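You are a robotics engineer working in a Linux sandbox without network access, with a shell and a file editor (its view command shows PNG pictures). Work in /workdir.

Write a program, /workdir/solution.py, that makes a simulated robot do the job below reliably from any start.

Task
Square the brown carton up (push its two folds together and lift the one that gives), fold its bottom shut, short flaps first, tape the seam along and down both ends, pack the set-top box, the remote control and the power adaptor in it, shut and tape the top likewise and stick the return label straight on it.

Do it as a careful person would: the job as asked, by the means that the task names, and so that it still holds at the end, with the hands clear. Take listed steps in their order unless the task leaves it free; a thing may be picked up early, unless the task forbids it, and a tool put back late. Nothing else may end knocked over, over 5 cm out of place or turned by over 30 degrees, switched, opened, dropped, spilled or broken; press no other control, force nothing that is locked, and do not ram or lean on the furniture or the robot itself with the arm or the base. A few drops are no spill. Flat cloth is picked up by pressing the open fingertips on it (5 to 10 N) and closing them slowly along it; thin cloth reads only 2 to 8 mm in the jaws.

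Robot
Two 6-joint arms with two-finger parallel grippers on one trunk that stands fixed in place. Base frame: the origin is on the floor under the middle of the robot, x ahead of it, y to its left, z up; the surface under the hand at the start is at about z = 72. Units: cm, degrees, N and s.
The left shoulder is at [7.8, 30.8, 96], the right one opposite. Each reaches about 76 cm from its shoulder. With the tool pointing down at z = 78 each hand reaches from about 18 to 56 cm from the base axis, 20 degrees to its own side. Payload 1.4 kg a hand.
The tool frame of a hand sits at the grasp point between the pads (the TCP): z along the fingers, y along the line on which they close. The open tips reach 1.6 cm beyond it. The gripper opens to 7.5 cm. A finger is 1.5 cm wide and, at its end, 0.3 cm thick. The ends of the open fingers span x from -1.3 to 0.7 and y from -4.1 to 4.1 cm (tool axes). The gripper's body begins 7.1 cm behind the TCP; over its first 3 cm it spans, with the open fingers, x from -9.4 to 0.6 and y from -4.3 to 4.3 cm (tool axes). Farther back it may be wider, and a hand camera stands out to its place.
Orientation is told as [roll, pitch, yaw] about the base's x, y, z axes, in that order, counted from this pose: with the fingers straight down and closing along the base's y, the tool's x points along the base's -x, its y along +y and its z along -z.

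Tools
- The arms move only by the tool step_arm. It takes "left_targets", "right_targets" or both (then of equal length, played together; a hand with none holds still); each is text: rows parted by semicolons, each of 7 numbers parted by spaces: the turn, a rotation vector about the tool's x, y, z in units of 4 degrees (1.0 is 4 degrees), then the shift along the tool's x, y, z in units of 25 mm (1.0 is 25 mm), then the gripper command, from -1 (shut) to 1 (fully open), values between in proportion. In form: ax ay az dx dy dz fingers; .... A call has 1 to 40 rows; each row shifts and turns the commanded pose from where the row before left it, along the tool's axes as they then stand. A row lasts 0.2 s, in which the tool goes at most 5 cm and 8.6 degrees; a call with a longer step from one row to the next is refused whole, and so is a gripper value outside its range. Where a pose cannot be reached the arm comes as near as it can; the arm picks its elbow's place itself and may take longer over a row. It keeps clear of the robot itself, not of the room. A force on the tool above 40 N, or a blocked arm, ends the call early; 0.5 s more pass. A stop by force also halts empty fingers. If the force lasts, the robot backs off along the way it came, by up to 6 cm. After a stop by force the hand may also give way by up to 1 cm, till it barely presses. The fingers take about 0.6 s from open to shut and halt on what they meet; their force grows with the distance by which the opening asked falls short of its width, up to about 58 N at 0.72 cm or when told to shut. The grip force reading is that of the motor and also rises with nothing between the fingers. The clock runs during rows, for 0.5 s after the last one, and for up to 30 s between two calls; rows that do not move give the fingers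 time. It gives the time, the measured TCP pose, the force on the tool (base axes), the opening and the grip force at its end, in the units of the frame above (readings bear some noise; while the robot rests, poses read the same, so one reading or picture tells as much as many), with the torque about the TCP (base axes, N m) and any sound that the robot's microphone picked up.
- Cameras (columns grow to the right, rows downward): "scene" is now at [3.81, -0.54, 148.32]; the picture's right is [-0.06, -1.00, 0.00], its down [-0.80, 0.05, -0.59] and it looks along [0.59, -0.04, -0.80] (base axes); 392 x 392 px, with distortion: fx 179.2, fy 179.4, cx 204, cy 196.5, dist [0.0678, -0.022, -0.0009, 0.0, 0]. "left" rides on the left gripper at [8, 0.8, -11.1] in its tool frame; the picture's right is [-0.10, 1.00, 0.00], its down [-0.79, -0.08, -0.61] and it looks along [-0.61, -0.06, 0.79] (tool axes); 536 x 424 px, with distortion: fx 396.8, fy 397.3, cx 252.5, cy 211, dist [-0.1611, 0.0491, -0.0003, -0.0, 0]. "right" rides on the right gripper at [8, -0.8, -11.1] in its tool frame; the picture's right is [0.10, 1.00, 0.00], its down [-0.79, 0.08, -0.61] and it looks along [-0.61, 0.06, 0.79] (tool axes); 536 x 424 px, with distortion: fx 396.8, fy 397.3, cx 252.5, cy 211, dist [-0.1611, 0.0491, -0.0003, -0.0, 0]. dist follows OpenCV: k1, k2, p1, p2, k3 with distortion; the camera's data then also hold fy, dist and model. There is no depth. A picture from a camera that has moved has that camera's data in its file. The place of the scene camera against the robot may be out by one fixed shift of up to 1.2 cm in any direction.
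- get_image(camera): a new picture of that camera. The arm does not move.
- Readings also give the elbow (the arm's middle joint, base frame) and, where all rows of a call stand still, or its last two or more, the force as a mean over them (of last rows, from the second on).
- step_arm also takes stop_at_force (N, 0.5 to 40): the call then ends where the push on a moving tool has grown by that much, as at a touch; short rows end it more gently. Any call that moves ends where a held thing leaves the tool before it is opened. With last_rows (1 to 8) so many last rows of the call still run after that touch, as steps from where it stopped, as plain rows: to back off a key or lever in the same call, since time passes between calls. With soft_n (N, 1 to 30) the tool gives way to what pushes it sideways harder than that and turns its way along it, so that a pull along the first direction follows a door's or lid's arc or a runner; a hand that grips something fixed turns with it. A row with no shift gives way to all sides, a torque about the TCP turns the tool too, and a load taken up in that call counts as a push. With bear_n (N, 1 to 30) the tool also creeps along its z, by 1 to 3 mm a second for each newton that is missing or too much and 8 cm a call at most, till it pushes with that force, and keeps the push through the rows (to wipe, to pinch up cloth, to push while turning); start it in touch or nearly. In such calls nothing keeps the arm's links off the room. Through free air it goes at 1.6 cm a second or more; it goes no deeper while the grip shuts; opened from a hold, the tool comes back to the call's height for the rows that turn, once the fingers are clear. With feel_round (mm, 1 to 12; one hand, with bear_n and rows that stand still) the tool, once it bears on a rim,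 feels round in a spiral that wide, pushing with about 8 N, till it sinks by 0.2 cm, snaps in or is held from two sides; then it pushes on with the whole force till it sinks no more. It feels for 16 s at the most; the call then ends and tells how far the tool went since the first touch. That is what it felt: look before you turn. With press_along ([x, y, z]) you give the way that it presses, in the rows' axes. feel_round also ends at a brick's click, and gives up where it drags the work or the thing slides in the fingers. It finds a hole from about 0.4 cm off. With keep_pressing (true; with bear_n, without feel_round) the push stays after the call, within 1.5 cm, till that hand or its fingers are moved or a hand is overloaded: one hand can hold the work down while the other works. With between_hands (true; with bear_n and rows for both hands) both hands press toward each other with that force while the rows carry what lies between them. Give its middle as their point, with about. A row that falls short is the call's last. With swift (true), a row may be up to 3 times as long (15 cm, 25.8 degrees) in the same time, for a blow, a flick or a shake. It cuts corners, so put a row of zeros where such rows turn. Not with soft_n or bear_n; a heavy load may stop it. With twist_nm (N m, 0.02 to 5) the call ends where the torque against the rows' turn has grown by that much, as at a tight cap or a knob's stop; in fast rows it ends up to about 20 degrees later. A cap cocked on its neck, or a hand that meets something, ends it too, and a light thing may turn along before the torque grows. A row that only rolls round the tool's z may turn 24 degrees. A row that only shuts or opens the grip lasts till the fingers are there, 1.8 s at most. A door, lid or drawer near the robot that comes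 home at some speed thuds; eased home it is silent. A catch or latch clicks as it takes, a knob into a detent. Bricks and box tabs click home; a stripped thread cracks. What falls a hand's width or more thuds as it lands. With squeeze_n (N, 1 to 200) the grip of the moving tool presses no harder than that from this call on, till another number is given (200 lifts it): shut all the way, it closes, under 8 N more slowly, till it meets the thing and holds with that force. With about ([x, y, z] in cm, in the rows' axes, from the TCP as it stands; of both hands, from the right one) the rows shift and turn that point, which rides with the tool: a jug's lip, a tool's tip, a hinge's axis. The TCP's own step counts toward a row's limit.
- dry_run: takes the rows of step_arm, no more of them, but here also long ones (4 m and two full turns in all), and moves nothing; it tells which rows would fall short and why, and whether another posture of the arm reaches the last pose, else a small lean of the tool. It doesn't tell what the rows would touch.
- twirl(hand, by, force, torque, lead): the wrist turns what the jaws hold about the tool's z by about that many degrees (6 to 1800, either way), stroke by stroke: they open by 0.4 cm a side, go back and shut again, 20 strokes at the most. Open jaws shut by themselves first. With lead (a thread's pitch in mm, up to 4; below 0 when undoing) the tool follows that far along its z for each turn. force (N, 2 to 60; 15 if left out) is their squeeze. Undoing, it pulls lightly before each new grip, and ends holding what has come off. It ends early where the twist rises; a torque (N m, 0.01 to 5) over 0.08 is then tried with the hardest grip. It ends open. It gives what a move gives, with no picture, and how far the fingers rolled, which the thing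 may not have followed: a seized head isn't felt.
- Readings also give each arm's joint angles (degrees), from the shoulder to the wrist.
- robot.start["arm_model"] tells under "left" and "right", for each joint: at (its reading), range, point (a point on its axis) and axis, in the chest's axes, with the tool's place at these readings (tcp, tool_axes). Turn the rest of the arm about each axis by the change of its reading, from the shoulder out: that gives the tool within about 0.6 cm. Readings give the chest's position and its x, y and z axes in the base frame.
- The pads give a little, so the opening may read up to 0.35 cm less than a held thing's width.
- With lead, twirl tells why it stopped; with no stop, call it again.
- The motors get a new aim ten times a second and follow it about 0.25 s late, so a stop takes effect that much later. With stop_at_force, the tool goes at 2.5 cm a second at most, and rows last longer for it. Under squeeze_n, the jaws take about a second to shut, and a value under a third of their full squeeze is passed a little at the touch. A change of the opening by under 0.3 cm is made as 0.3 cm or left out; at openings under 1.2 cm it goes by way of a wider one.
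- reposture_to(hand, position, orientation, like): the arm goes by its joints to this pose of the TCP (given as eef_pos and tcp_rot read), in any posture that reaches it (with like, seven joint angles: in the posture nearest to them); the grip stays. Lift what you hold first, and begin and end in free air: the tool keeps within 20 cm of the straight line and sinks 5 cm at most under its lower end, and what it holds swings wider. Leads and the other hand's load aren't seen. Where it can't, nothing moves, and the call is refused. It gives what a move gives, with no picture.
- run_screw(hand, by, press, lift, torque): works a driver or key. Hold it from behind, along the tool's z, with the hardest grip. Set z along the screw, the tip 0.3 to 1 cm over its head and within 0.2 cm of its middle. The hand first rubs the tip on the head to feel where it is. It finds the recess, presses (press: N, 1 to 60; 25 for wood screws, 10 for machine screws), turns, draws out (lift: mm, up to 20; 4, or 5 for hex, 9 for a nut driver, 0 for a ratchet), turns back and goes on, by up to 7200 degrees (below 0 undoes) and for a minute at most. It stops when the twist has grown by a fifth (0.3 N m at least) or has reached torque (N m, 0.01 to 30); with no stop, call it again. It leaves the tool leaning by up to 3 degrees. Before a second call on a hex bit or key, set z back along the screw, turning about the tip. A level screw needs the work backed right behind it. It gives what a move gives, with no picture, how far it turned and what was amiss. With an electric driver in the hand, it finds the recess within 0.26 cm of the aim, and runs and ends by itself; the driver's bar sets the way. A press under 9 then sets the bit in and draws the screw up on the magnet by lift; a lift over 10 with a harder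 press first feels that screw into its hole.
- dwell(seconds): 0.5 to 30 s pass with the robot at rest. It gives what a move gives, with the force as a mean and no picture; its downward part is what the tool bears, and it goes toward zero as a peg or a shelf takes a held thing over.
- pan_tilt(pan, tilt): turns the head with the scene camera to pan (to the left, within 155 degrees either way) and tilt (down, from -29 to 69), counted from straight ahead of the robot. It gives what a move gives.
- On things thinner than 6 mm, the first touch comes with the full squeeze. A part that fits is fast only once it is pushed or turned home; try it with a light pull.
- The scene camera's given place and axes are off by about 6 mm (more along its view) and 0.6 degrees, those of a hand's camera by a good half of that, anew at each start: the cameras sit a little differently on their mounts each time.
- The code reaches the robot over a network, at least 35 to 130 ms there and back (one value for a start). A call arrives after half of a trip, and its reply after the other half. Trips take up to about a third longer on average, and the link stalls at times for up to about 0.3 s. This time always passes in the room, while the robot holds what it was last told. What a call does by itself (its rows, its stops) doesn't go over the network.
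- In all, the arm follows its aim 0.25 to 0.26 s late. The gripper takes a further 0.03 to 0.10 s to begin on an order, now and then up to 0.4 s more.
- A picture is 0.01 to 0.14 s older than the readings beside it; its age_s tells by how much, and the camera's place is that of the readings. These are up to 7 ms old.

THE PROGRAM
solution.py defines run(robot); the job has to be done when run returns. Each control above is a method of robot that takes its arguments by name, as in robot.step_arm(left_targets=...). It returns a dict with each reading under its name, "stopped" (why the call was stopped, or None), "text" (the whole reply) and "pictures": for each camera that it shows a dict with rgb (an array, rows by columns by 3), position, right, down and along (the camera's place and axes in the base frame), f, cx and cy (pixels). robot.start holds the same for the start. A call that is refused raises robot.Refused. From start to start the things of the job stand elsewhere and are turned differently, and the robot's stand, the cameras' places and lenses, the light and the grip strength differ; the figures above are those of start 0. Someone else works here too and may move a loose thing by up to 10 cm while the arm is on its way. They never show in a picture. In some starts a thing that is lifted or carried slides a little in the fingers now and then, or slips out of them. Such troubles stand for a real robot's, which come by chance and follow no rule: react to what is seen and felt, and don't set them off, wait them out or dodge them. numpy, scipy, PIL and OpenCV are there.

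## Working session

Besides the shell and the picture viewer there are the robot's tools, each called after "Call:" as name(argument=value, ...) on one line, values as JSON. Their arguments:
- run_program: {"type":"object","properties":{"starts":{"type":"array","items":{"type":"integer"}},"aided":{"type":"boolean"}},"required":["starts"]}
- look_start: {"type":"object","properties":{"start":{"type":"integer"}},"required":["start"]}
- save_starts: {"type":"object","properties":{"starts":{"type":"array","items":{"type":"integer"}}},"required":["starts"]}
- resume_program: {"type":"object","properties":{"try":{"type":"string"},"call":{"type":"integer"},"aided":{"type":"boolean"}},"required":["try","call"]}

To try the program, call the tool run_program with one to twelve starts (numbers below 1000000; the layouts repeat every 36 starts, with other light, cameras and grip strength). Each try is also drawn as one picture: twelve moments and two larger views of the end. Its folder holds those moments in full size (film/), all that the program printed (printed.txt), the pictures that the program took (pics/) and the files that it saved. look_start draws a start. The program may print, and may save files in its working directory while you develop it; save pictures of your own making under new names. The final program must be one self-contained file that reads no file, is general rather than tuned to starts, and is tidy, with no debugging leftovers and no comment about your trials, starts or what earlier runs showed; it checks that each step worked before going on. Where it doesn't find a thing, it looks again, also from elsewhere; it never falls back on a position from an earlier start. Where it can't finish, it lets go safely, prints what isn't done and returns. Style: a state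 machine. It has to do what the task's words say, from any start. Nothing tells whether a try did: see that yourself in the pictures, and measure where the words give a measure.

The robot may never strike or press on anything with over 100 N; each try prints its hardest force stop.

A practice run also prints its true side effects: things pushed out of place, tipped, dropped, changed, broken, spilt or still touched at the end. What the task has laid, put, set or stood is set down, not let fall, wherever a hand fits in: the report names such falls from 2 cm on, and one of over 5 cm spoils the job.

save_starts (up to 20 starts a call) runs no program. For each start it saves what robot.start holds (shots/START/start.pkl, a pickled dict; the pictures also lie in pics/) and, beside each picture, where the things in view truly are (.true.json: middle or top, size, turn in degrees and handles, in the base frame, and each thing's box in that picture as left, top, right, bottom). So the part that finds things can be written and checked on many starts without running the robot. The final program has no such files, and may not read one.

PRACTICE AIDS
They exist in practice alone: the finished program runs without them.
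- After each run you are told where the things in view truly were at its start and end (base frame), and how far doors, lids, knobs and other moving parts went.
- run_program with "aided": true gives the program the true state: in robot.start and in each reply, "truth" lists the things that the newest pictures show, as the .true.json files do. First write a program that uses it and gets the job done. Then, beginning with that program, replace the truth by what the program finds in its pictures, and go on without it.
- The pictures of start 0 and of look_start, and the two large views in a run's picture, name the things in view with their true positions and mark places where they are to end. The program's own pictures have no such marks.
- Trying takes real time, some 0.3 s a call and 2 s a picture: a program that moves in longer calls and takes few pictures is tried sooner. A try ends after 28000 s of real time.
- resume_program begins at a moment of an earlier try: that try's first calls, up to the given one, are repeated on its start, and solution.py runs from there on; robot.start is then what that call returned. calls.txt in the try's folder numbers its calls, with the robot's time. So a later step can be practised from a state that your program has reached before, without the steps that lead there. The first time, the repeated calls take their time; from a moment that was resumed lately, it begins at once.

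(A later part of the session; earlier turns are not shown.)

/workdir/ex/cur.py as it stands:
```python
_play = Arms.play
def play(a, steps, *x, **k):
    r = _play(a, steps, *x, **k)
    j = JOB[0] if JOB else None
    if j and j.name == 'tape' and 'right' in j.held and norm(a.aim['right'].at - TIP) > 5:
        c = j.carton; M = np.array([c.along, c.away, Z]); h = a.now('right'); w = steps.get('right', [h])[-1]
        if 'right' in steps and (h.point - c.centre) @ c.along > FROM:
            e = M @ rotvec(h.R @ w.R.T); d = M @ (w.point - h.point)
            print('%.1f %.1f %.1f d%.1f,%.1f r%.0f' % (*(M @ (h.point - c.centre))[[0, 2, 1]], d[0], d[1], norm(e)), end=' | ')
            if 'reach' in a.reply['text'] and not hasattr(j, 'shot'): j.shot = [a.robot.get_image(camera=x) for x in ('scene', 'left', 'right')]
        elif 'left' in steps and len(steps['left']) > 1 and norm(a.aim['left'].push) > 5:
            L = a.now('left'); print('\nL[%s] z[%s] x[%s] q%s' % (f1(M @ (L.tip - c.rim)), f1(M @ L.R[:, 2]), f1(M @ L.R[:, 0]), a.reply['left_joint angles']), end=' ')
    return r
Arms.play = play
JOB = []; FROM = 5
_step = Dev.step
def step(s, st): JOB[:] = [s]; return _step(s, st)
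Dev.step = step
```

```bash
cd /workdir && rm -f ex/cur.py && wc -l src/*.py && cat src/job.py
```

```text
   170 src/arms.py
   133 src/bench.py
   130 src/body.py
   213 src/cam.py
   238 src/core.py
   138 src/dev.py
   118 src/eyes.py
   367 src/job.py
   286 src/moves.py
   187 src/plans.py
   333 src/things.py
   183 src/ways.py
  2496 total


# ---------------------------------------------------------------- the job

class Job(Handler):
    """Each state does one step, checks it and returns the next state."""

    WORK_YAWS, TAPE_YAWS, LABEL_YAWS = (95, 85, 105), (136, 130, 142, 124), (130, 115, 145, 100)
    FOLD_HEIGHTS = (0.96, 0.9, 0.78, 1.02, 0.85, 0.68)
    MOST_VISITS = {"make_room": 12, "square": 12, "tumble": 12, "pack": 14}

    def __init__(self, robot):
        super().__init__(robot)
        self.visits = collections.Counter()

    def survey(self):
        self.rest()
        self.arms.reply = self.arms.robot.pan_tilt(pan=-18, tilt=58)
        views = self.views()
        self.table = Table(views[0])
        for thing in self.things():
            self.locate(thing, views)
        flat = self.eyes.calibrate(self.carton, self.obstacles() + [Block.between((0, -200, 0), (200, 200, TABLE + 8))])
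        if flat is None:
            raise Trouble("the cameras do not agree")
        self.carton, views = flat, self.views()
        self.table = Table(views[0])
        for thing in self.things()[1:]:
            self.locate(thing, views)
        self.taping = [Grasp("right", *next(self.gun.holds()))]
        self.parking = vec(self.table.front + 22, self.table.right, 0)
        return self.stow_gun

    def shift_gun(self, wanted, ideal):
        self.rest()
        self.look_round()
        plan = self.plan_relay(self.gun, wanted, ideal)
        if plan is None:
            raise Trouble("the tape gun is out of reach")
        self.pick(self.gun, plan[0])
        self.gun_home = self.gun_home or self.gun.but()
        self.put("right", plan[1])

    def stow_gun(self):
        """Lays the gun far back at the table's right end, out of the way of the flat carton."""
        self.shift_gun([Grasp("right", *hold) for hold in self.gun.holds()], vec(80, self.table.right - 10, 0))
        return self.make_room

    def fetch_gun(self):
        """Lays the gun ready, turned so that it can be taken for taping."""
        self.shift_gun(self.taping, self.parking)
        self.rest()
        return self.fold_short

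    def make_room(self):
        """Drags the flat carton to where both hands get at its folds."""
        self.rest()
        self.look_round()
        flat = self.carton

        def cost(place):
            return 0.5 * abs(place.at[0] - 43) + 0.3 * abs(place.at[1] + 21) + 0.3 * abs(place.yaw + 90)

        def spares(place):
            yield 2.5 + min(self.space(flat, flat.towards(place, k / 6)) for k in range(1, 6))
            yield self.plan_squaring(place)[1]

        goal, spare = best_of(self.places(flat, np.arange(37, 56, 3), np.arange(-42, -12, 2), (-90, -82, -98), cost, 1), spares, 1.9)
        if self.plan_squaring(flat)[1] > np.clip(spare - 1, 0.2, 0.6) and (goal is None or cost(flat) < cost(goal) + 4):
            return self.square
        if spare < 0.9 and self.clear_area(flat.but(at=vec(max(43, self.table.front + 12), self.table.left - 46, 0), yaw=-90)):
            return self.make_room
        if goal is None:
            raise Trouble("there is no room to square the carton up")
        goal = flat.towards(goal, min(1, 50 / abs(goal.yaw - flat.yaw + 1e-6)))
        pairs = [{"left": -point, "right": point} for point in (11 * X, vec(9, -8, 0), vec(9, 8, 0), -9 * Y, 9 * Y)]
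        self.drag(flat, goal, best_of(pairs, lambda points: [self.plan_drag(flat, goal, points)[1]], 1.0)[0], 6)
        return self.make_room

    def square(self):
        """Pushes the folds together, lifts the one that gives and bends the walls past square, as they spring back.

        The carton opens only under a push right at its creases, so each try takes the fold at another height."""
        arms, flat = self.arms, self.carton
        self.look_round()
        pitch, spare = self.plan_squaring(flat)
        if spare < 0:
            return self.make_room
        raised = dict.fromkeys(SIDE, 0.0)

        def stop(angle, push=0.0, down=0.0, off=0.0, up=0.0):
            return {hand: squaring_aim(hand, flat, pitch[hand], angle, push, down).but((raised[hand] + up) * Z - SIDE[hand] * off * heading(flat.yaw))
                    for hand in SIDE}

        def squeeze(*rows):
            self.through([stop(*row) for row in rows], speed=1, hold=1)
            if arms.lag("left") + arms.lag("right") < -3:
                raise Trouble("a finger has slipped off its fold")
            return norm(arms.now("left").tip - arms.now("right").tip)

        self.come_to(flat, stop(2, off=1.3, up=5))
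        along = heading(flat.yaw)
        self.go(stop(2, off=1.3, up=1.3), speed=2)
        arms.settle(*SIDE)
        self.go({hand: aim.but((TABLE - 0.1 - aim.tip[2]) * Z, push=-2.5 * Z) for hand, aim in stop(2, off=1.3).items()}, speed=0.7, hold=1)
        raised = {hand: arms.now(hand).tip[2] - TABLE - 0.2 for hand in SIDE}
        if max(map(abs, raised.values())) > 0.9:
            raise Trouble("a finger has come down on something")
        height = arms.now("right").tip[2] + self.FOLD_HEIGHTS[self.visits["square"] % len(self.FOLD_HEIGHTS)]
        flat.at = flat.at - 1.3 * along
        self.go({"right": [stop(2, off=off, up=-0.3)["right"] for off in (2.6, -0.2)]}, speed=0.7)
        for _ in range(6):
            self.go({"right": [stop(2, off=off)["right"] for off in (0.6, 0.6, -0.2)]}, speed=0.5)
            error = arms.now("right").tip[2] - height
            if abs(error) < 0.08:
                break
            raised["right"] -= 0.8 * error
        squeeze((2, 3), (2, 8))
        span = squeeze((2, 12))
        if squeeze((3, 17), (9, 17), (20, 14), (36, 12)) > span - 0.9:
            squeeze((20, 10), (2, 8), (2, 2))
            raise Trouble("the fold does not give")
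        squeeze((50, 8), (70, 6), (82, 5, 3), (92, 3, 8))
        self.go({"left": [stop(2, off=off, up=up)["left"] for off, up in ((0, 0), (2, 1.5), (13.5, 6))]}, speed=2)
        self.go({"right": [stop(*row)["right"] for row in ((100, 2, 8), (110, 1, 7), (122, 0, 6), (135, 0, 6), (146, 0, 6))]}, speed=1)
        arms.dwell(15)
        self.go({"right": [stop(angle, off=off, up=off)["right"] for angle, off in ((138, 0), (124, 0.2), (110, 0.7), (97, 1.4), (85, 2.2))]}, speed=1.5)
        squared = Carton(flat.at - 7.5 * along, flat.yaw + 180).but(known=True)
        self.carton = squared.but()
        self.rest()
        self.look_round([squared, flat])
        if isinstance(self.carton, FlatCarton):
            raise Trouble("the carton has fallen flat again")
        return self.tumble

    def tumble(self):
        """Looks how the carton lies, and tips it a quarter turn away from the robot unless the right end is up."""
        carton = self.carton
        if not carton.taped:
            self.look_round([carton.but(tumbles=k) for k in (0, 1)])
        else:
            tumbles = ("taped", "plain", "open").index(carton.top_in(self.look_round())) + 1
            self.look_round([carton.but(tumbles=tumbles, skew=0.0, flaps=np.full(4, 90.0 * (tumbles == 1)))])
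        if carton.tumbles == (3 if carton.taped else 1):
            return self.pack if carton.taped else self.fetch_gun

        def tumble_room(place):
            return self.plan_clamp(place, place.tumbled())[1]

        def short_room(place):
            return self.plan_folding(place, SHORT_FLAPS)[1]

        next_room = (short_room, tumble_room, self.packing_room)[carton.tumbles]
        goal, _ = self.plan_station(carton.tumbled(), self.WORK_YAWS, next_room)
        if goal is None or self.plan_clamp(carton, goal)[1] < 0.2:
            self.make_ready(self.WORK_YAWS, tumble_room)
            goal, _ = self.plan_station(carton.tumbled(), self.WORK_YAWS, next_room)
        if goal is None:
            raise Trouble("there is no room to turn the carton")
        self.lead(goal)
        return self.tumble

    def fold_short(self):
        self.look_round()
        self.make_ready(self.WORK_YAWS, lambda place: self.plan_folding(place, SHORT_FLAPS)[1])
        bent_before = self.carton.flaps[:2].any()
        return self.fold_long if self.fold(SHORT_FLAPS, SHORT_FOLD) == SHORT_FOLD[-1][0] or bent_before else self.fold_short

    def fold_long(self):
        """A long flap that will not start down is barred by a short one, which then has to be bent farther."""
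        self.look_round()
        self.make_ready(self.TAPE_YAWS, lambda place: min(self.plan_taping(place)[2], self.plan_folding(place, LONG_FLAPS)[1]))
        carton = self.carton
        self.fold(LONG_FLAPS, LONG_FOLD)
        before = carton.but()
        if carton.roofed_in(self.look_round()) and carton.way_from(before) < 4:
            return self.tape
        print("a long flap does not go down")
        carton.flaps = carton.flaps * (1, 1, 0, 0)
        return self.fold_short

    def tape(self):
        """Runs the gun up one end wall, along the seam and down the other, while the left hand holds the flaps down."""
        arms, carton = self.arms, self.carton
        self.look_round()
        self.make_ready(self.TAPE_YAWS, lambda place: self.plan_taping(place)[2])
        self.take(self.gun, self.taping, self.parking)
        straddle, steady, spare = self.plan_taping(carton)
        if spare < -1:
            raise Trouble("there is no room for taping")
        arms.travel({"right": roller_aim(carton, -17, 3, -10)}, self.obstacles())
        self.come_to(carton, {"left": straddle_aim(carton, straddle, 7.5)})
        self.go({"left": straddle_aim(carton, straddle, 6), "right": roller_aim(carton, *TAPE_START[0])}, speed=1.5)
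        arms.settle(*SIDE)
        self.go({"left": [straddle_aim(carton, straddle, up, push) for up, push in ((3.7, 2), (2.2, 7), (0.7, 12), (0.5, 16))]}, speed=1)
        roller = Roller(arms, carton)
        try:
            roller.start()
            left = arms.aim["left"]
            self.go({"left": [left.slack(), left.slack(3 * Z + 2 * carton.along, 0)]}, speed=1)
            arms.travel({"left": steady_aim(carton, steady, 5)}, self.obstacles(carton) + [carton.body()])
            roller.roll(TAPE_DOWN[0])
            self.go({"left": steady_aim(carton, steady, 2)}, speed=1.5)
            arms.settle("left")
            self.go({"left": steady_aim(carton, steady, 0, 16)}, speed=1)
            roller.finish()
        except Trouble:
            roller.tear_off()
            raise
        arms.move({"left": [steady_aim(carton, steady, 0), steady_aim(carton, steady, 5)]}, speed=1)
        arms.move({"right": [roller.aim(row) for row in TAPE_OFF[2:]]}, speed=1.5)
        return self.check_tape

    def check_tape(self):
        """Lays the gun down and looks at the seam."""
        carton = self.carton
        if "right" in self.held:
            self.put("right", self.gun)
        self.rest()
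        view = self.look_round([carton.but(flaps=np.full(4, 90.0)), carton.but()])
        if carton.flaps.min() < 90 or carton.taped_share(view) < 1:
            print("the tape does not run all along the seam")
            return self.tape
        return self.tumble if carton.tumbles == 1 else self.peel

    def packing_room(self, place):
        return min(self.packing_grasps(self.items[0], place)[1] + 0.3, self.plan_folding(place, SHORT_FLAPS)[1])

    def pack(self):
        """Lowers the next item into the carton."""
        arms, carton = self.arms, self.carton
        item = next((item for item in self.items if item.floor == TABLE), None)
        self.rest()
        if item is None:
            return self.fold_short
        self.look_round()
        self.locate(item, self.views())
        self.make_ready(self.WORK_YAWS, self.packing_room)
        hand = self.take(item, self.packing_grasps(item, carton)[0], vec(38, 2, 0))
        grasp = self.held[hand][1]
        place, lean, _ = self.plan_packing(item, grasp, carton)
        self.come_to(carton, {hand: packing_way(grasp, place, carton, lean)[0]})
        self.check_hold(hand)
        place, lean, _ = self.plan_packing(item, grasp, carton)
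        way = packing_way(grasp, place, carton, lean)
        for aim in way[:-1]:
            self.go({hand: aim}, speed=1.5)
            arms.settle(hand, tries=1)
        self.go({hand: way[-1].but(-0.3 * Z)}, speed=0.6)
        self.release(hand, place, item.width + 0.9)
        self.go({hand: packing_way(grasp, place, carton, lean, item.width + 0.9)[-2::-1]}, speed=1.5)
        return self.pack

    def peel(self):
        """Pinches the label's free end and draws it off the feeder."""
        arms, feeder = self.arms, self.feeder
        self.rest()
        self.look_round()
        self.make_ready(self.LABEL_YAWS, lambda place: min(self.plan_labelling(place)[-1], self.home_room(place)))
        self.come_to(feeder, {"left": self.eyes.lookouts("left", feeder.point(0 * X), self.obstacles(), 1, (20, 38), (28, 80))[0]})
        R, *self.laying, spare = self.plan_labelling(self.carton)
        if spare < -0.8:
            raise Trouble("the label is out of reach")
        arms.grip("left", 2.5)
        arms.travel({"left": peeling_aim(feeder, R, 5, 2.5)}, self.obstacles())
        self.check_unmoved(feeder)
        self.go({"left": peeling_aim(feeder, R, 2.5, 2.5)}, speed=1)
        arms.settle("left")
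        for back in (0, 0.6):
            self.go({"left": peeling_aim(feeder, R, back, 2.5)}, speed=0.5)
            arms.settle("left")
            arms.grip("left", 0)
            if arms.opening("left") < 0.2:
                break
            arms.grip("left", 2.5)
        else:
            raise Trouble("the fingers catch the feeder's lip")
        self.go({"left": peeling_aim(feeder, R, 9.5)}, speed=0.7)
        feeder.shows = False
        arms.load["left"] = Load(placed(Block(4.5 * unit(R[:, 2] * (1, 0, 1)), (8, 6, 3)).balls(3), TIP, R.T))
        return self.stick

    def stick(self):
        """Lays the label on the carton, sets it straight, tacks its far end down and lets go of the near one."""
        arms, (laying, across, pressing) = self.arms, self.laying
        hover = label_place(self.carton, across)
        self.come_to(self.carton, {"left": laying_aim(hover, laying, 8), "right": dab_aim(hover, pressing, 5, up=9)})
        place = label_place(self.carton, across)
        self.label, aim, arms.load["left"] = place.but(raised=1.5), place, Load()
        for _ in range(3):
            self.go({"left": laying_aim(aim, laying, 6)}, speed=1)
            arms.settle("left")
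            self.go({"left": [laying_aim(aim, laying, up) for up in (4, 3, 2, 1)]}, speed=0.5)
            if not self.spot(self.label, self.views("right"), within=6):
                self.go({"left": laying_aim(aim, laying, 8)}, speed=1)
                return self.peel
            if abs(self.label.yaw - place.yaw) < 2.5 and abs((self.label.at - place.at) @ self.carton.away) < 0.6:
                break
            self.go({"left": [laying_aim(aim, laying, up) for up in (2, 4, 6)]}, speed=0.7)
            twist = place.yaw - self.label.yaw
            aim = aim.but(at=place.at + turn(Z, twist) @ (aim.at - self.label.at), yaw=aim.yaw + twist)
        self.go({"right": dab_aim(self.label, pressing, 4, up=2)}, speed=1.5)
        arms.settle("right")
        self.go({"right": dabs(self.label, pressing, (4, 2.4, 0.6), (0,))[:-2]}, speed=1)
        self.go({"left": laying_aim(aim, laying, 1, 1.0)}, hold=3)
        self.go({"left": laying_aim(aim, laying, 1.3, 1.0, 3)}, speed=0.4)
        self.go({"left": laying_aim(aim, laying, 5, 1.0, 5), "right": dab_aim(self.label, pressing, 0.6, up=2)}, speed=1)
        self.label.raised = 0.0
        return self.press

    def press(self):
        """Presses the label on all over."""
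        pressing = self.laying[2]
        self.rest("left")
        self.come_to(self.label, {"right": dab_aim(self.label, pressing, 4, up=8)})
        self.go({"right": dab_aim(self.label, pressing, 0, up=2)}, speed=1.5)
        self.go({"right": dabs(self.label, pressing, (0, -1.4, -2.8, -4.2, 1.4, 2.8, 4.2), (0, 2, -2))}, speed=1.2)
        self.go({"right": dab_aim(self.label, pressing, 4, up=8)}, speed=2)
        self.look_closely(self.label, "right")
        if abs(wrap(self.label.yaw - self.carton.yaw, 180)) > 6:
            print("the label sits askew")
        self.label.pressed = True
        self.rest()
        return self.return_gun

    def return_gun(self):
        self.look_round()
        self.make_ready(self.LABEL_YAWS, self.home_room)
        home = self.gun_home
        wanted = [grasp for grasp in (Grasp("right", *hold) for hold in self.gun.holds()) if self.grasp_room(grasp, self.gun, home) > 0.2]
        self.put(self.take(self.gun, wanted, self.parking), home)
        self.gun_home = None
        self.rest()
        return None

    def undone(self):
        """The parts of the job that are still to do."""
        carton, squared = self.carton, isinstance(self.carton, Carton)
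        parts = {"square the carton up": squared, "shut and tape its bottom": squared and carton.taped,
                 **{f"pack the {item.name}": item.floor > TABLE for item in self.items},
                 "shut and tape its top": squared and carton.tumbles == 3 and carton.flaps.min() == 90,
                 "stick the label on": self.label is not None and self.label.pressed, "put the tape gun back": self.gun_home is None}
        return [part for part, done in parts.items() if not done]

    def step(self, state):
        """Runs a state. After trouble the hands let go, and the same state comes again."""
        troubles = (Trouble, self.arms.robot.Refused)
        try:
            return state()
        except troubles as trouble:
            print(f"{state.__name__}: {trouble}")
        try:
            self.let_go()
        except troubles as trouble:
            print(f"letting go: {trouble}")
        return state

    def run(self, state):
        while state is not None and self.visits[state.__name__] < self.MOST_VISITS.get(state.__name__, 6):
            self.visits[state.__name__] += 1
            state = self.step(state)
        print("Not done: " + ", ".join(self.undone()) if self.undone() else "The carton is packed, taped and labelled.")


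def run(robot):
    job = Job(robot)
    job.run(job.survey)
```

```bash
cd /workdir && cat src/plans.py src/body.py
```

```text
# ---------------------------------------------------------------- choosing places and postures

STATION = vec(45, -15, 0)


class Planner(Bench):
    """Chooses places for the things and postures for the hands; each plan ends with the room that it leaves."""

    def frames(self, options, trials, blocks, enough=1.2):
        """For each hand the first tool frame with enough room, else the best.

        trials(hand, R) lists the aims of a move, each with the blocks that the fingertips touch then."""
        chosen, stands, least = {}, itertools.repeat(None), np.inf
        for hand, frames in options.items():
            chosen[hand], spare = best_of(frames, lambda R: (room(hand, aim, blocks, touched, other=other)
                                                             for (aim, touched), other in zip(trials(hand, R), stands)), enough)
            stands, least = [arm_balls(hand, aim) for aim, _ in trials(hand, chosen[hand])], min(least, spare)
        return chosen, least

    def space(self, thing, place):
        """How far a thing would stay from the others at a place."""
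        return clearance(place.balls(), [STAND, *self.reserved, *self.others(thing)])

    def places(self, thing, xs, ys, yaws, cost, gap, real=None):
        """The free ones of some places for a thing, the cheapest first."""
        places = sorted((thing.but(at=vec(x, y, 0), yaw=yaw) for x in xs for y in ys for yaw in yaws), key=cost)
        return (place for place in places if self.table.inside(place.at) > place.footing and self.space(real or thing, place) >= gap)

    def plan_squaring(self, flat):
        """The pitches of the hands that square a flat carton up."""
        blocks, along = self.obstacles(self.carton)[1:], heading(flat.yaw)

        def spares(hand, pitch):
            stops = ((2, 1.3, 0), (2, 0, 0), (2, 1.3, 5), *([(2, 13.5, 6)] if hand == "left" else [(70, 0, 0), (100, 0, 0), (146, 0, 0)]))
            for angle, off, up in stops:
                aim = squaring_aim(hand, flat, pitch, angle).but(up * Z - SIDE[hand] * off * along)
                yield min(room(hand, aim, blocks), hand_balls(aim, 3)[:, 2].min() - TABLE + 0.5, margin(hand, aim) / 10 - 0.5)

        found = {hand: best_of((10, 20, 30, 0), lambda pitch: spares(hand, pitch), 2.0) for hand in SIDE}
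        return {hand: pitch for hand, (pitch, _) in found.items()}, min(clearance(leaning_wall(flat).balls(), blocks), *(s for _, s in found.values()))

    def plan_drag(self, thing, goal, points):
        """points tells where each hand presses on the thing."""
        def trials(hand, R):
            for share, up in ((0, 0), (1, 0), (0.5, 0), (0, 5), (1, 5)):
                yield dragging_aim(thing.towards(goal, share), points[hand], R, up), [Block.between((0, -200, 0), (200, 200, thing.height))]

        options = {hand: postures(hand, thing.at, range(8, 76, 8), (0, 45, -45)) for hand in points}
        return self.frames(options, trials, self.obstacles(thing)[1:])

    def plan_clamp(self, carton, goal):
        """The frames of the hands that lead the carton to a goal."""
        way, tipping = stages(carton, goal), goal.tumbles > carton.tumbles
        height = 25 if tipping else carton.bulk()[0].size[2]

        def trials(hand, R):
            for k, off, up in [(k, 0.3, 0) for k in (-1, 0, 2, 4)] + [(k, 3, up) for k in (0, -1) for up in (0, 2)]:
                slab = Block(level(way[k].point, TABLE + height / 2), (Carton.LENGTH, 40, height), turn(Z, way[k].yaw))
                yield clamp_aim(hand, R, way[k], off).but(up * Z), [slab]

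        def options(hand):
            pitches = (60, 55, 65, 50, 70, 45) if tipping else (10, 0, 20, 30, 40, -10, -20, 50, 60, 70)
            steep = [(pitch, lean, 45) for lean in (24, 17, 10, 3) for pitch in (30, 45, 15) if not tipping]
            for pitch, lean, roll in [*itertools.product(pitches, (40, 46, 35, 31), [0]), *steep]:
                yield turn(X, -pitch) @ axes(leaning(SIDE[hand] * X, lean), Y) @ turn(Z, SIDE[hand] * roll)

        frames, spare = self.frames({hand: options(hand) for hand in SIDE}, trials, self.obstacles(self.carton))
        return frames, min(spare, *(clearance(stage.bulk.balls(4), [STAND, *self.others(self.carton)]) + 0.5 for stage in way[2:]))

    def plan_folding(self, carton, flaps):
        """flaps tells which hand folds which flap."""
        def trials(hand, R):
            k = flaps[hand]
            hinge, out, _ = carton.hinge(k)
            wall = Block(hinge - 6.2 * Z - out, (2, carton.WIDTH if k < 2 else carton.LENGTH, 10), turn(Z, bearing(out)))
            standing = [flap_block(carton, j, -8, False) for j in (2, 3) if k < 2]
            for angle in (145 if k < 2 else 92, 0, 45, 80):
                yield flap_aim(carton, k, R, angle), [flap_block(carton, k, angle, True), wall, *standing]
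            yield flap_aim(carton, k, R, 0, 2.5).but(3 * Z), [flap_block(carton, k, 0, True), *standing]

        def frames(hand, k):
            hinge, out, _ = carton.hinge(k)
            if k < 2:
                return [axes(leaning(out, lean, -carton.away, pitch), -carton.away) for pitch in (19, 15, 24, 29) for lean in (9, 5, 14)]
            return [R for R in postures(hand, hinge, range(20, 70, 7), (0, 30, -30, 60, -60, 90, -90)) if -0.85 < R[:, 2] @ out / -R[2, 2] < -0.3]

        return self.frames({hand: frames(hand, k) for hand, k in flaps.items()}, trials, self.obstacles(self.carton), 0.7 if flaps is SHORT_FLAPS else 1.2)

    def plan_taping(self, carton):
        """The left hand's frames while it straddles the seam and while it steadies the carton.

        The robot refuses commands that bring the right palm near the left arm's links, so these are kept well apart."""
        blocks, body = self.obstacles(self.carton, self.gun), [carton.body()]
        gun = Grasp("right", *next(self.gun.holds())).load(self.gun)
        first, second = ([roller_aim(carton, *row) for row in rows] for rows in ((TAPE_START[0], *TAPE_UP[::2], *TAPE_ON), TAPE_DOWN + TAPE_OFF))
        gun_room = min(min(room("right", aim, blocks, held=gun.balls), room("right", aim, body)) for aim in first + second)
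        if gun_room < -1:
            return None, None, gun_room
        start, middle, *stands = (arm_balls("right", aim, gun.balls) for aim in (first[0], first[-1], *second[::2], second[-2]))
        palms = np.concatenate([placed(HAND_BODY, *arm_pose("right", commanded_angles("right", aim, gun))) for aim in second[1:len(TAPE_DOWN)]])

        def straddling(R):
            for up, stand in ((0.5, middle), (7, start), (4, middle)):
                yield room("left", straddle_aim(carton, R, up), blocks, body, other=stand)

        def steadying(R):
            for back, stand in ((5, middle), *((0.3, stand) for stand in stands)):
                yield room("left", steady_aim(carton, R, back), blocks, body, other=stand, ease=7)
            yield 0.5 * apart(palms, link_balls("left", commanded_angles("left", steady_aim(carton, R, 0, 16)))) - 3.3

        options = [axes(leaning(carton.along, pitch, carton.away, side), carton.along) for side in (0, 8, -8) for pitch in (42, 50, 58)]
        straddle, straddle_room = best_of(options, straddling, 1.0)
        steady, steady_room = best_of(postures("left", carton.rim, range(36, 76, 8), (0, 30, -30, 60, -60, 90, -90)), steadying, 1.2)
        return straddle, steady, min(gun_room, straddle_room, steady_room)

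    def plan_labelling(self, carton):
        """The left hand's frames for peeling and for laying, the label's place across the carton, the right hand's frame."""
        blocks, body = self.obstacles(self.carton), [carton.body()]
        round_feeder = self.obstacles(self.carton, self.feeder) + body

        def left_room(option):
            slant, peeling, side, laying, across = option
            for back, gap in ((9.5, 0), (0, 2.5), (5, 2.5)):
                yield room("left", peeling_aim(self.feeder, pinch_frame(side, slant, peeling), back, gap), round_feeder)
            for up, back in ((0.6, 0), (7, 0), (3, 5)):
                yield room("left", laying_aim(label_place(carton, across), pinch_frame(side, slant, laying), up, 0, back), blocks, body)

        options = itertools.product((0, -20, -40), (15, 22, 8, 30), (1, -1), (28, 34), (-3.7, 3.7))
        (slant, peeling, side, laying, across), first = best_of(options, left_room, 0.8)
        label, laying = label_place(carton, across), pinch_frame(side, slant, laying)
        left = arm_balls("left", laying_aim(label, laying, 1))
        pressing, second = best_of(postures("right", carton.rim, range(8, 50, 8), (0, 45, -45) if first > 0 else (0,)),
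                                   lambda R: (room("right", dab_aim(label, R, along, 0, up), blocks, body, other=other)
                                              for along, up, other in ((0.5, 0, left), (-4.5, 0, None), (4.5, 0, left), (6, 6, left))), 1.0)
        return pinch_frame(side, slant, peeling), laying, across, pressing, min(first, second)

    def home_room(self, carton):
        """The room for laying the gun back where it was, beside the carton."""
        blocks, home = self.obstacles(self.carton, self.gun)[1:] + carton.blocks(), self.gun_home
        return min(clearance(home.balls(), carton.blocks()) - 1.5,
                   max(room("right", Grasp("right", *hold).aim(home, 5), blocks) for hold in home.holds()))

    def grasp_room(self, grasp, thing, place):
        """The room for a hand that takes a thing at a place, or leaves it there."""
        blocks, gap = self.obstacles(thing)[1:], min(WIDEST, thing.width + 3)
        spare = room(grasp.hand, grasp.aim(place, gap), blocks, [TABLE_TOP] * (thing is self.gun))
        return spare if spare < 0 else min(spare, room(grasp.hand, grasp.hover(place, gap), blocks))

    def plan_relay(self, thing, wanted, ideal):
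        """A grasp that reaches a thing, and a place from which one of the wanted grasps can then take it."""
        firsts = [grasp for grasp in (Grasp(hand, *hold) for hold in thing.holds() for hand in SIDE) if self.grasp_room(grasp, thing, thing) > 0.3]
        for gap, spare in ((4, 1.2), (2, 0.6), (1, 0.3)) * bool(firsts):
            for place in self.places(thing, np.arange(max(26, self.table.front + 4.5), 70, 3), np.arange(-72, 12, 2), range(-180, 180, 15),
                                     lambda place: norm((place.at - ideal) * (0.5, 1, 0)) + abs(wrap(place.yaw - thing.yaw)) / 8, gap):
                if any(self.grasp_room(grasp, thing, place) > spare for grasp in wanted):
                    for grasp in firsts:
                        if self.grasp_room(grasp, thing, place) > spare / 2:
                            return grasp, place
        return None

    def plan_packing(self, item, grasp, carton):
        """The item's place in the carton and the hand's lean there."""
        shifts, across, up, yaw, lean = item.berth
        places = [packed(item, carton, along, across, TABLE + 0.7 + up, yaw + flip) for along in shifts for flip in (0, 180)]
        blocks = self.obstacles(self.carton, item)[1:] + carton_walls(carton)
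        place, spare = best_of(places, lambda place: (room(grasp.hand, aim, blocks) for aim in packing_way(grasp, place, carton, lean)[::-1]), 0.9)
        return place, lean, spare

    def packing_grasps(self, item, carton):
        """The grasps with which an item can be lowered into the carton."""
        grasps = [Grasp(hand, *hold) for hold in item.holds(12) for hand in SIDE]
        spares = [self.plan_packing(item, grasp, carton)[2] for grasp in grasps]
        return [grasp for grasp, spare in zip(grasps, spares) if spare > min(0.3, max(spares) - 0.3)], max(spares)

    def plan_station(self, carton, yaws, spare):
        """A place near the middle of the work area where a step has room and to which the carton can be led."""
        def cost(place):
            return norm(place.at - STATION) + abs(place.yaw - yaws[0]) / 3

        def spares(place):
            yield spare(place)
            yield self.plan_clamp(self.carton, place)[1]

        places = itertools.islice(self.places(carton, np.arange(39, 56, 2), np.arange(-35, -6, 2), yaws, cost, 0.8, self.carton), 250)
        return best_of(places, spares, 0.7)


# ---------------------------------------------------------------- room for the arms

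def finger_balls():
    depth = np.arange(0, 7.4, 1.2)
    back, thick = np.interp(depth, (0, 5.5, 7.3), (-1.2, -4.5, -9)), np.interp(depth, (0, 2, 7), (0.3, 0.7, 3))
    return np.array([(x, y, 1.6 - d, 0) for d, b, t in zip(depth, back, thick)
                     for x in np.linspace(b, 0.7, round((0.7 - b) / 2) + 1) for y in (0, t)])


FINGER = finger_balls()
PALM = Block.between((-9.4, -5, -10), (0.6, 5, -7.1)).balls(3.0)
HAND_BODY = np.r_[PALM, Block.between((6.7, -2, -12.6), (9.5, 2, -9.8)).balls(3.0),
                  np.linspace((-4.4, 0, -13, 3.8), (-4.4, 0, -17, 3.8), 2), np.linspace((0, 0, -16, 0.5), (6, 0, -12.5, 0.5), 4)]
LINK_RADIUS = 4.2
LINK_SHARES = np.r_[np.linspace(*np.eye(5)[:2], 5)[2:], np.linspace(*np.eye(5)[2:4], 6), np.eye(5)[4:]]
LEVERS = np.radians((55, 55, 42, 24, 20, 12))
STAND = Block.between((-30, -50, 0), (16.5, 50, 85.5))
TRUNK = [Block((0, y, 96), (27, 17, 30)) for y in (-30, 30)] + [Block((0, 0, 120), (12, 14, 80))]
TABLE_TOP = Block.between((-200, -200, 0), (200, 200, TABLE))
NOTHING = np.zeros((0, 4))


@functools.lru_cache(64)
def hand_outline(gap, skip):
    finger = FINGER[FINGER[:, 2] <= 1.6 - skip] + (0, gap / 2, 0, 0)
    return np.concatenate([finger, finger * (1, -1, 1, 1), HAND_BODY])


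def hand_balls(aim, skip=0.0, held=NOTHING):
    """Outline of a hand and of what it holds, without the last centimetres of its fingers."""
    return placed(np.concatenate([hand_outline(round(aim.gap or 0.0, 1), skip), held]), aim.p, aim.R)


def link_balls(hand, q):
    return np.column_stack([LINK_SHARES @ arm_joints(hand, q), np.full(len(LINK_SHARES), LINK_RADIUS)])


def arm_balls(hand, aim, held=NOTHING):
    return np.concatenate([hand_balls(aim, held=held), link_balls(hand, solve_arm(hand, aim.p, aim.R)[0])])


def room(hand, aim, blocks, touched=(), held=NOTHING, other=None, ease=5.0):
    """What a pose has to spare: from the joints' limits (ease degrees count as a centimetre), from things,
    from the other arm and, beyond the fingertips, from what they touch."""
    q, reach = solve_arm(hand, aim.p, aim.R)
    spare = min(reach / ease - 0.4, 2.5)
    if spare < -0.4:
        return spare - 3
    own, links = hand_balls(aim, held=held), link_balls(hand, q)
    whole = np.concatenate([own, links])
    spare = min(spare, clearance(own, TRUNK), clearance(whole, [STAND, *blocks]) - 0.3)
    if spare > -1 and len(touched):
        balls = np.concatenate([hand_balls(aim, 2.0), links])
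        scale = 8 / np.minimum(np.abs((balls[:, :3] - aim.tip) @ aim.R[:, 2]) + (balls[:, 3] > 0) * 8 + 0.1, 8)
        spare = min(spare, (gaps(balls, touched) * scale).min())
    if spare > -1 and other is not None:
        spare = min(spare, apart(whole, other) - 1.5)
    return float(spare)


def postures(hand, point, tilts=range(0, 76, 8), rolls=(0, 45, -45, 90, -90)):
    """Tool frames for a hand at a point: every lean of the fingers, with a few rolls about them."""
    back = unit(level(shoulder(hand) - point))
    upright = axes(-Z, back)
    for tilt in tilts:
        for way in np.arange(0, 360, max(12, 500 / (tilt + 1))):
            leaning = turn(turn(Z, way) @ np.cross(Z, back), tilt) @ upright
            for roll in rolls:
                yield leaning @ turn(Z, roll)


def rest_aim(hand):
    """Beside the table, out of the head camera's sight."""
    return Aim(*arm_pose(hand, vec(-48, 8, 98, 72, 90, 0)))


def find_way(hand, start, goal, spare):
    """Joint angles to swing through from one aim to another; spare(aim) tells the room at a pose."""
    ends = [solve_arm(hand, aim.p, aim.R)[0] for aim in (start, goal)]
    tight = [spare(start), spare(goal)]

    def free(q):
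        aim = Aim(*arm_pose(hand, q), start.gap)
        need = min(1.8, *(s - 0.3 + 0.06 * np.abs(q - end) @ LEVERS for s, end in zip(tight, ends)))
        return spare(aim) >= need

    def passable(a, b):
        count = math.ceil(np.abs(a - b) @ LEVERS / 3.5) + 1
        return all(free(a + (b - a) * k / count) for k in sorted(range(1, count), key=lambda k: -(k & -k)))

    if passable(*ends):
        return ends[1:]
    rest = rest_aim(hand)
    seeds = ends + [solve_arm(hand, rest.p, rest.R)[0]]
    for aim in (start, goal):
        ways = [away * way for away in (5, 11) for way in (Z, -aim.R[:, 2], unit(Z - aim.R[:, 2]))] + [20 * Z, 28 * Z]
        seeds += [solve_arm(hand, aim.p + way, aim.R)[0] for way in ways]
    for q, lift in itertools.product(ends, (5, 30)):
        seeds += [vec(q[0], lift, 85 - lift, 70, *q[4:]), vec(q[0], lift, 85 - lift, 70, 90, q[5] / 2)]
    nodes, known, rng = ends + [q for q in seeds[2:] if free(q)], {}, np.random.default_rng(0)
    for spread in (8, 14, 22, 30, 12, 40):
        guesses = rng.dirichlet(np.full(len(seeds), 0.15), 45) @ seeds + rng.normal(0, spread, (45, 6)) - (0, spread, 0, 0, 0, 0)
        nodes += [q for q in guesses if free(q)]
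        cost = cdist(nodes * LEVERS, nodes * LEVERS) + 6
        for (i, j), good in known.items():
            cost[i, j] = cost[j, i] = cost[i, j] * good
        for _ in range(70):
            before, path = dijkstra(cost, indices=0, return_predecessors=True)[1], [1]
            while path[0] > 0:
                path.insert(0, before[path[0]])
            if path[0] < 0:
                break
            for i, j in zip(path, path[1:]):
                if (i, j) not in known:
                    known[i, j] = passable(nodes[i], nodes[j])
                if not known[i, j]:
                    cost[i, j] = cost[j, i] = 0
                    break
            else:
                return [nodes[i] for i in path[1:]]
    raise Trouble(f"no free way for the {hand} arm")


def arm_parts(hand, aim):
    """The fingers, the palm, the rest of the hand and the links, each a group of balls with a convex outline."""
    balls, n = hand_balls(aim), len(FINGER)
    links = np.r_[[(*shoulder(hand), 5.0)], link_balls(hand, solve_arm(hand, aim.p, aim.R)[0])]
    return np.split(balls, (n, 2 * n, 2 * n + len(PALM))) + [links[k:k + 2] for k in range(len(links) - 1)]
```

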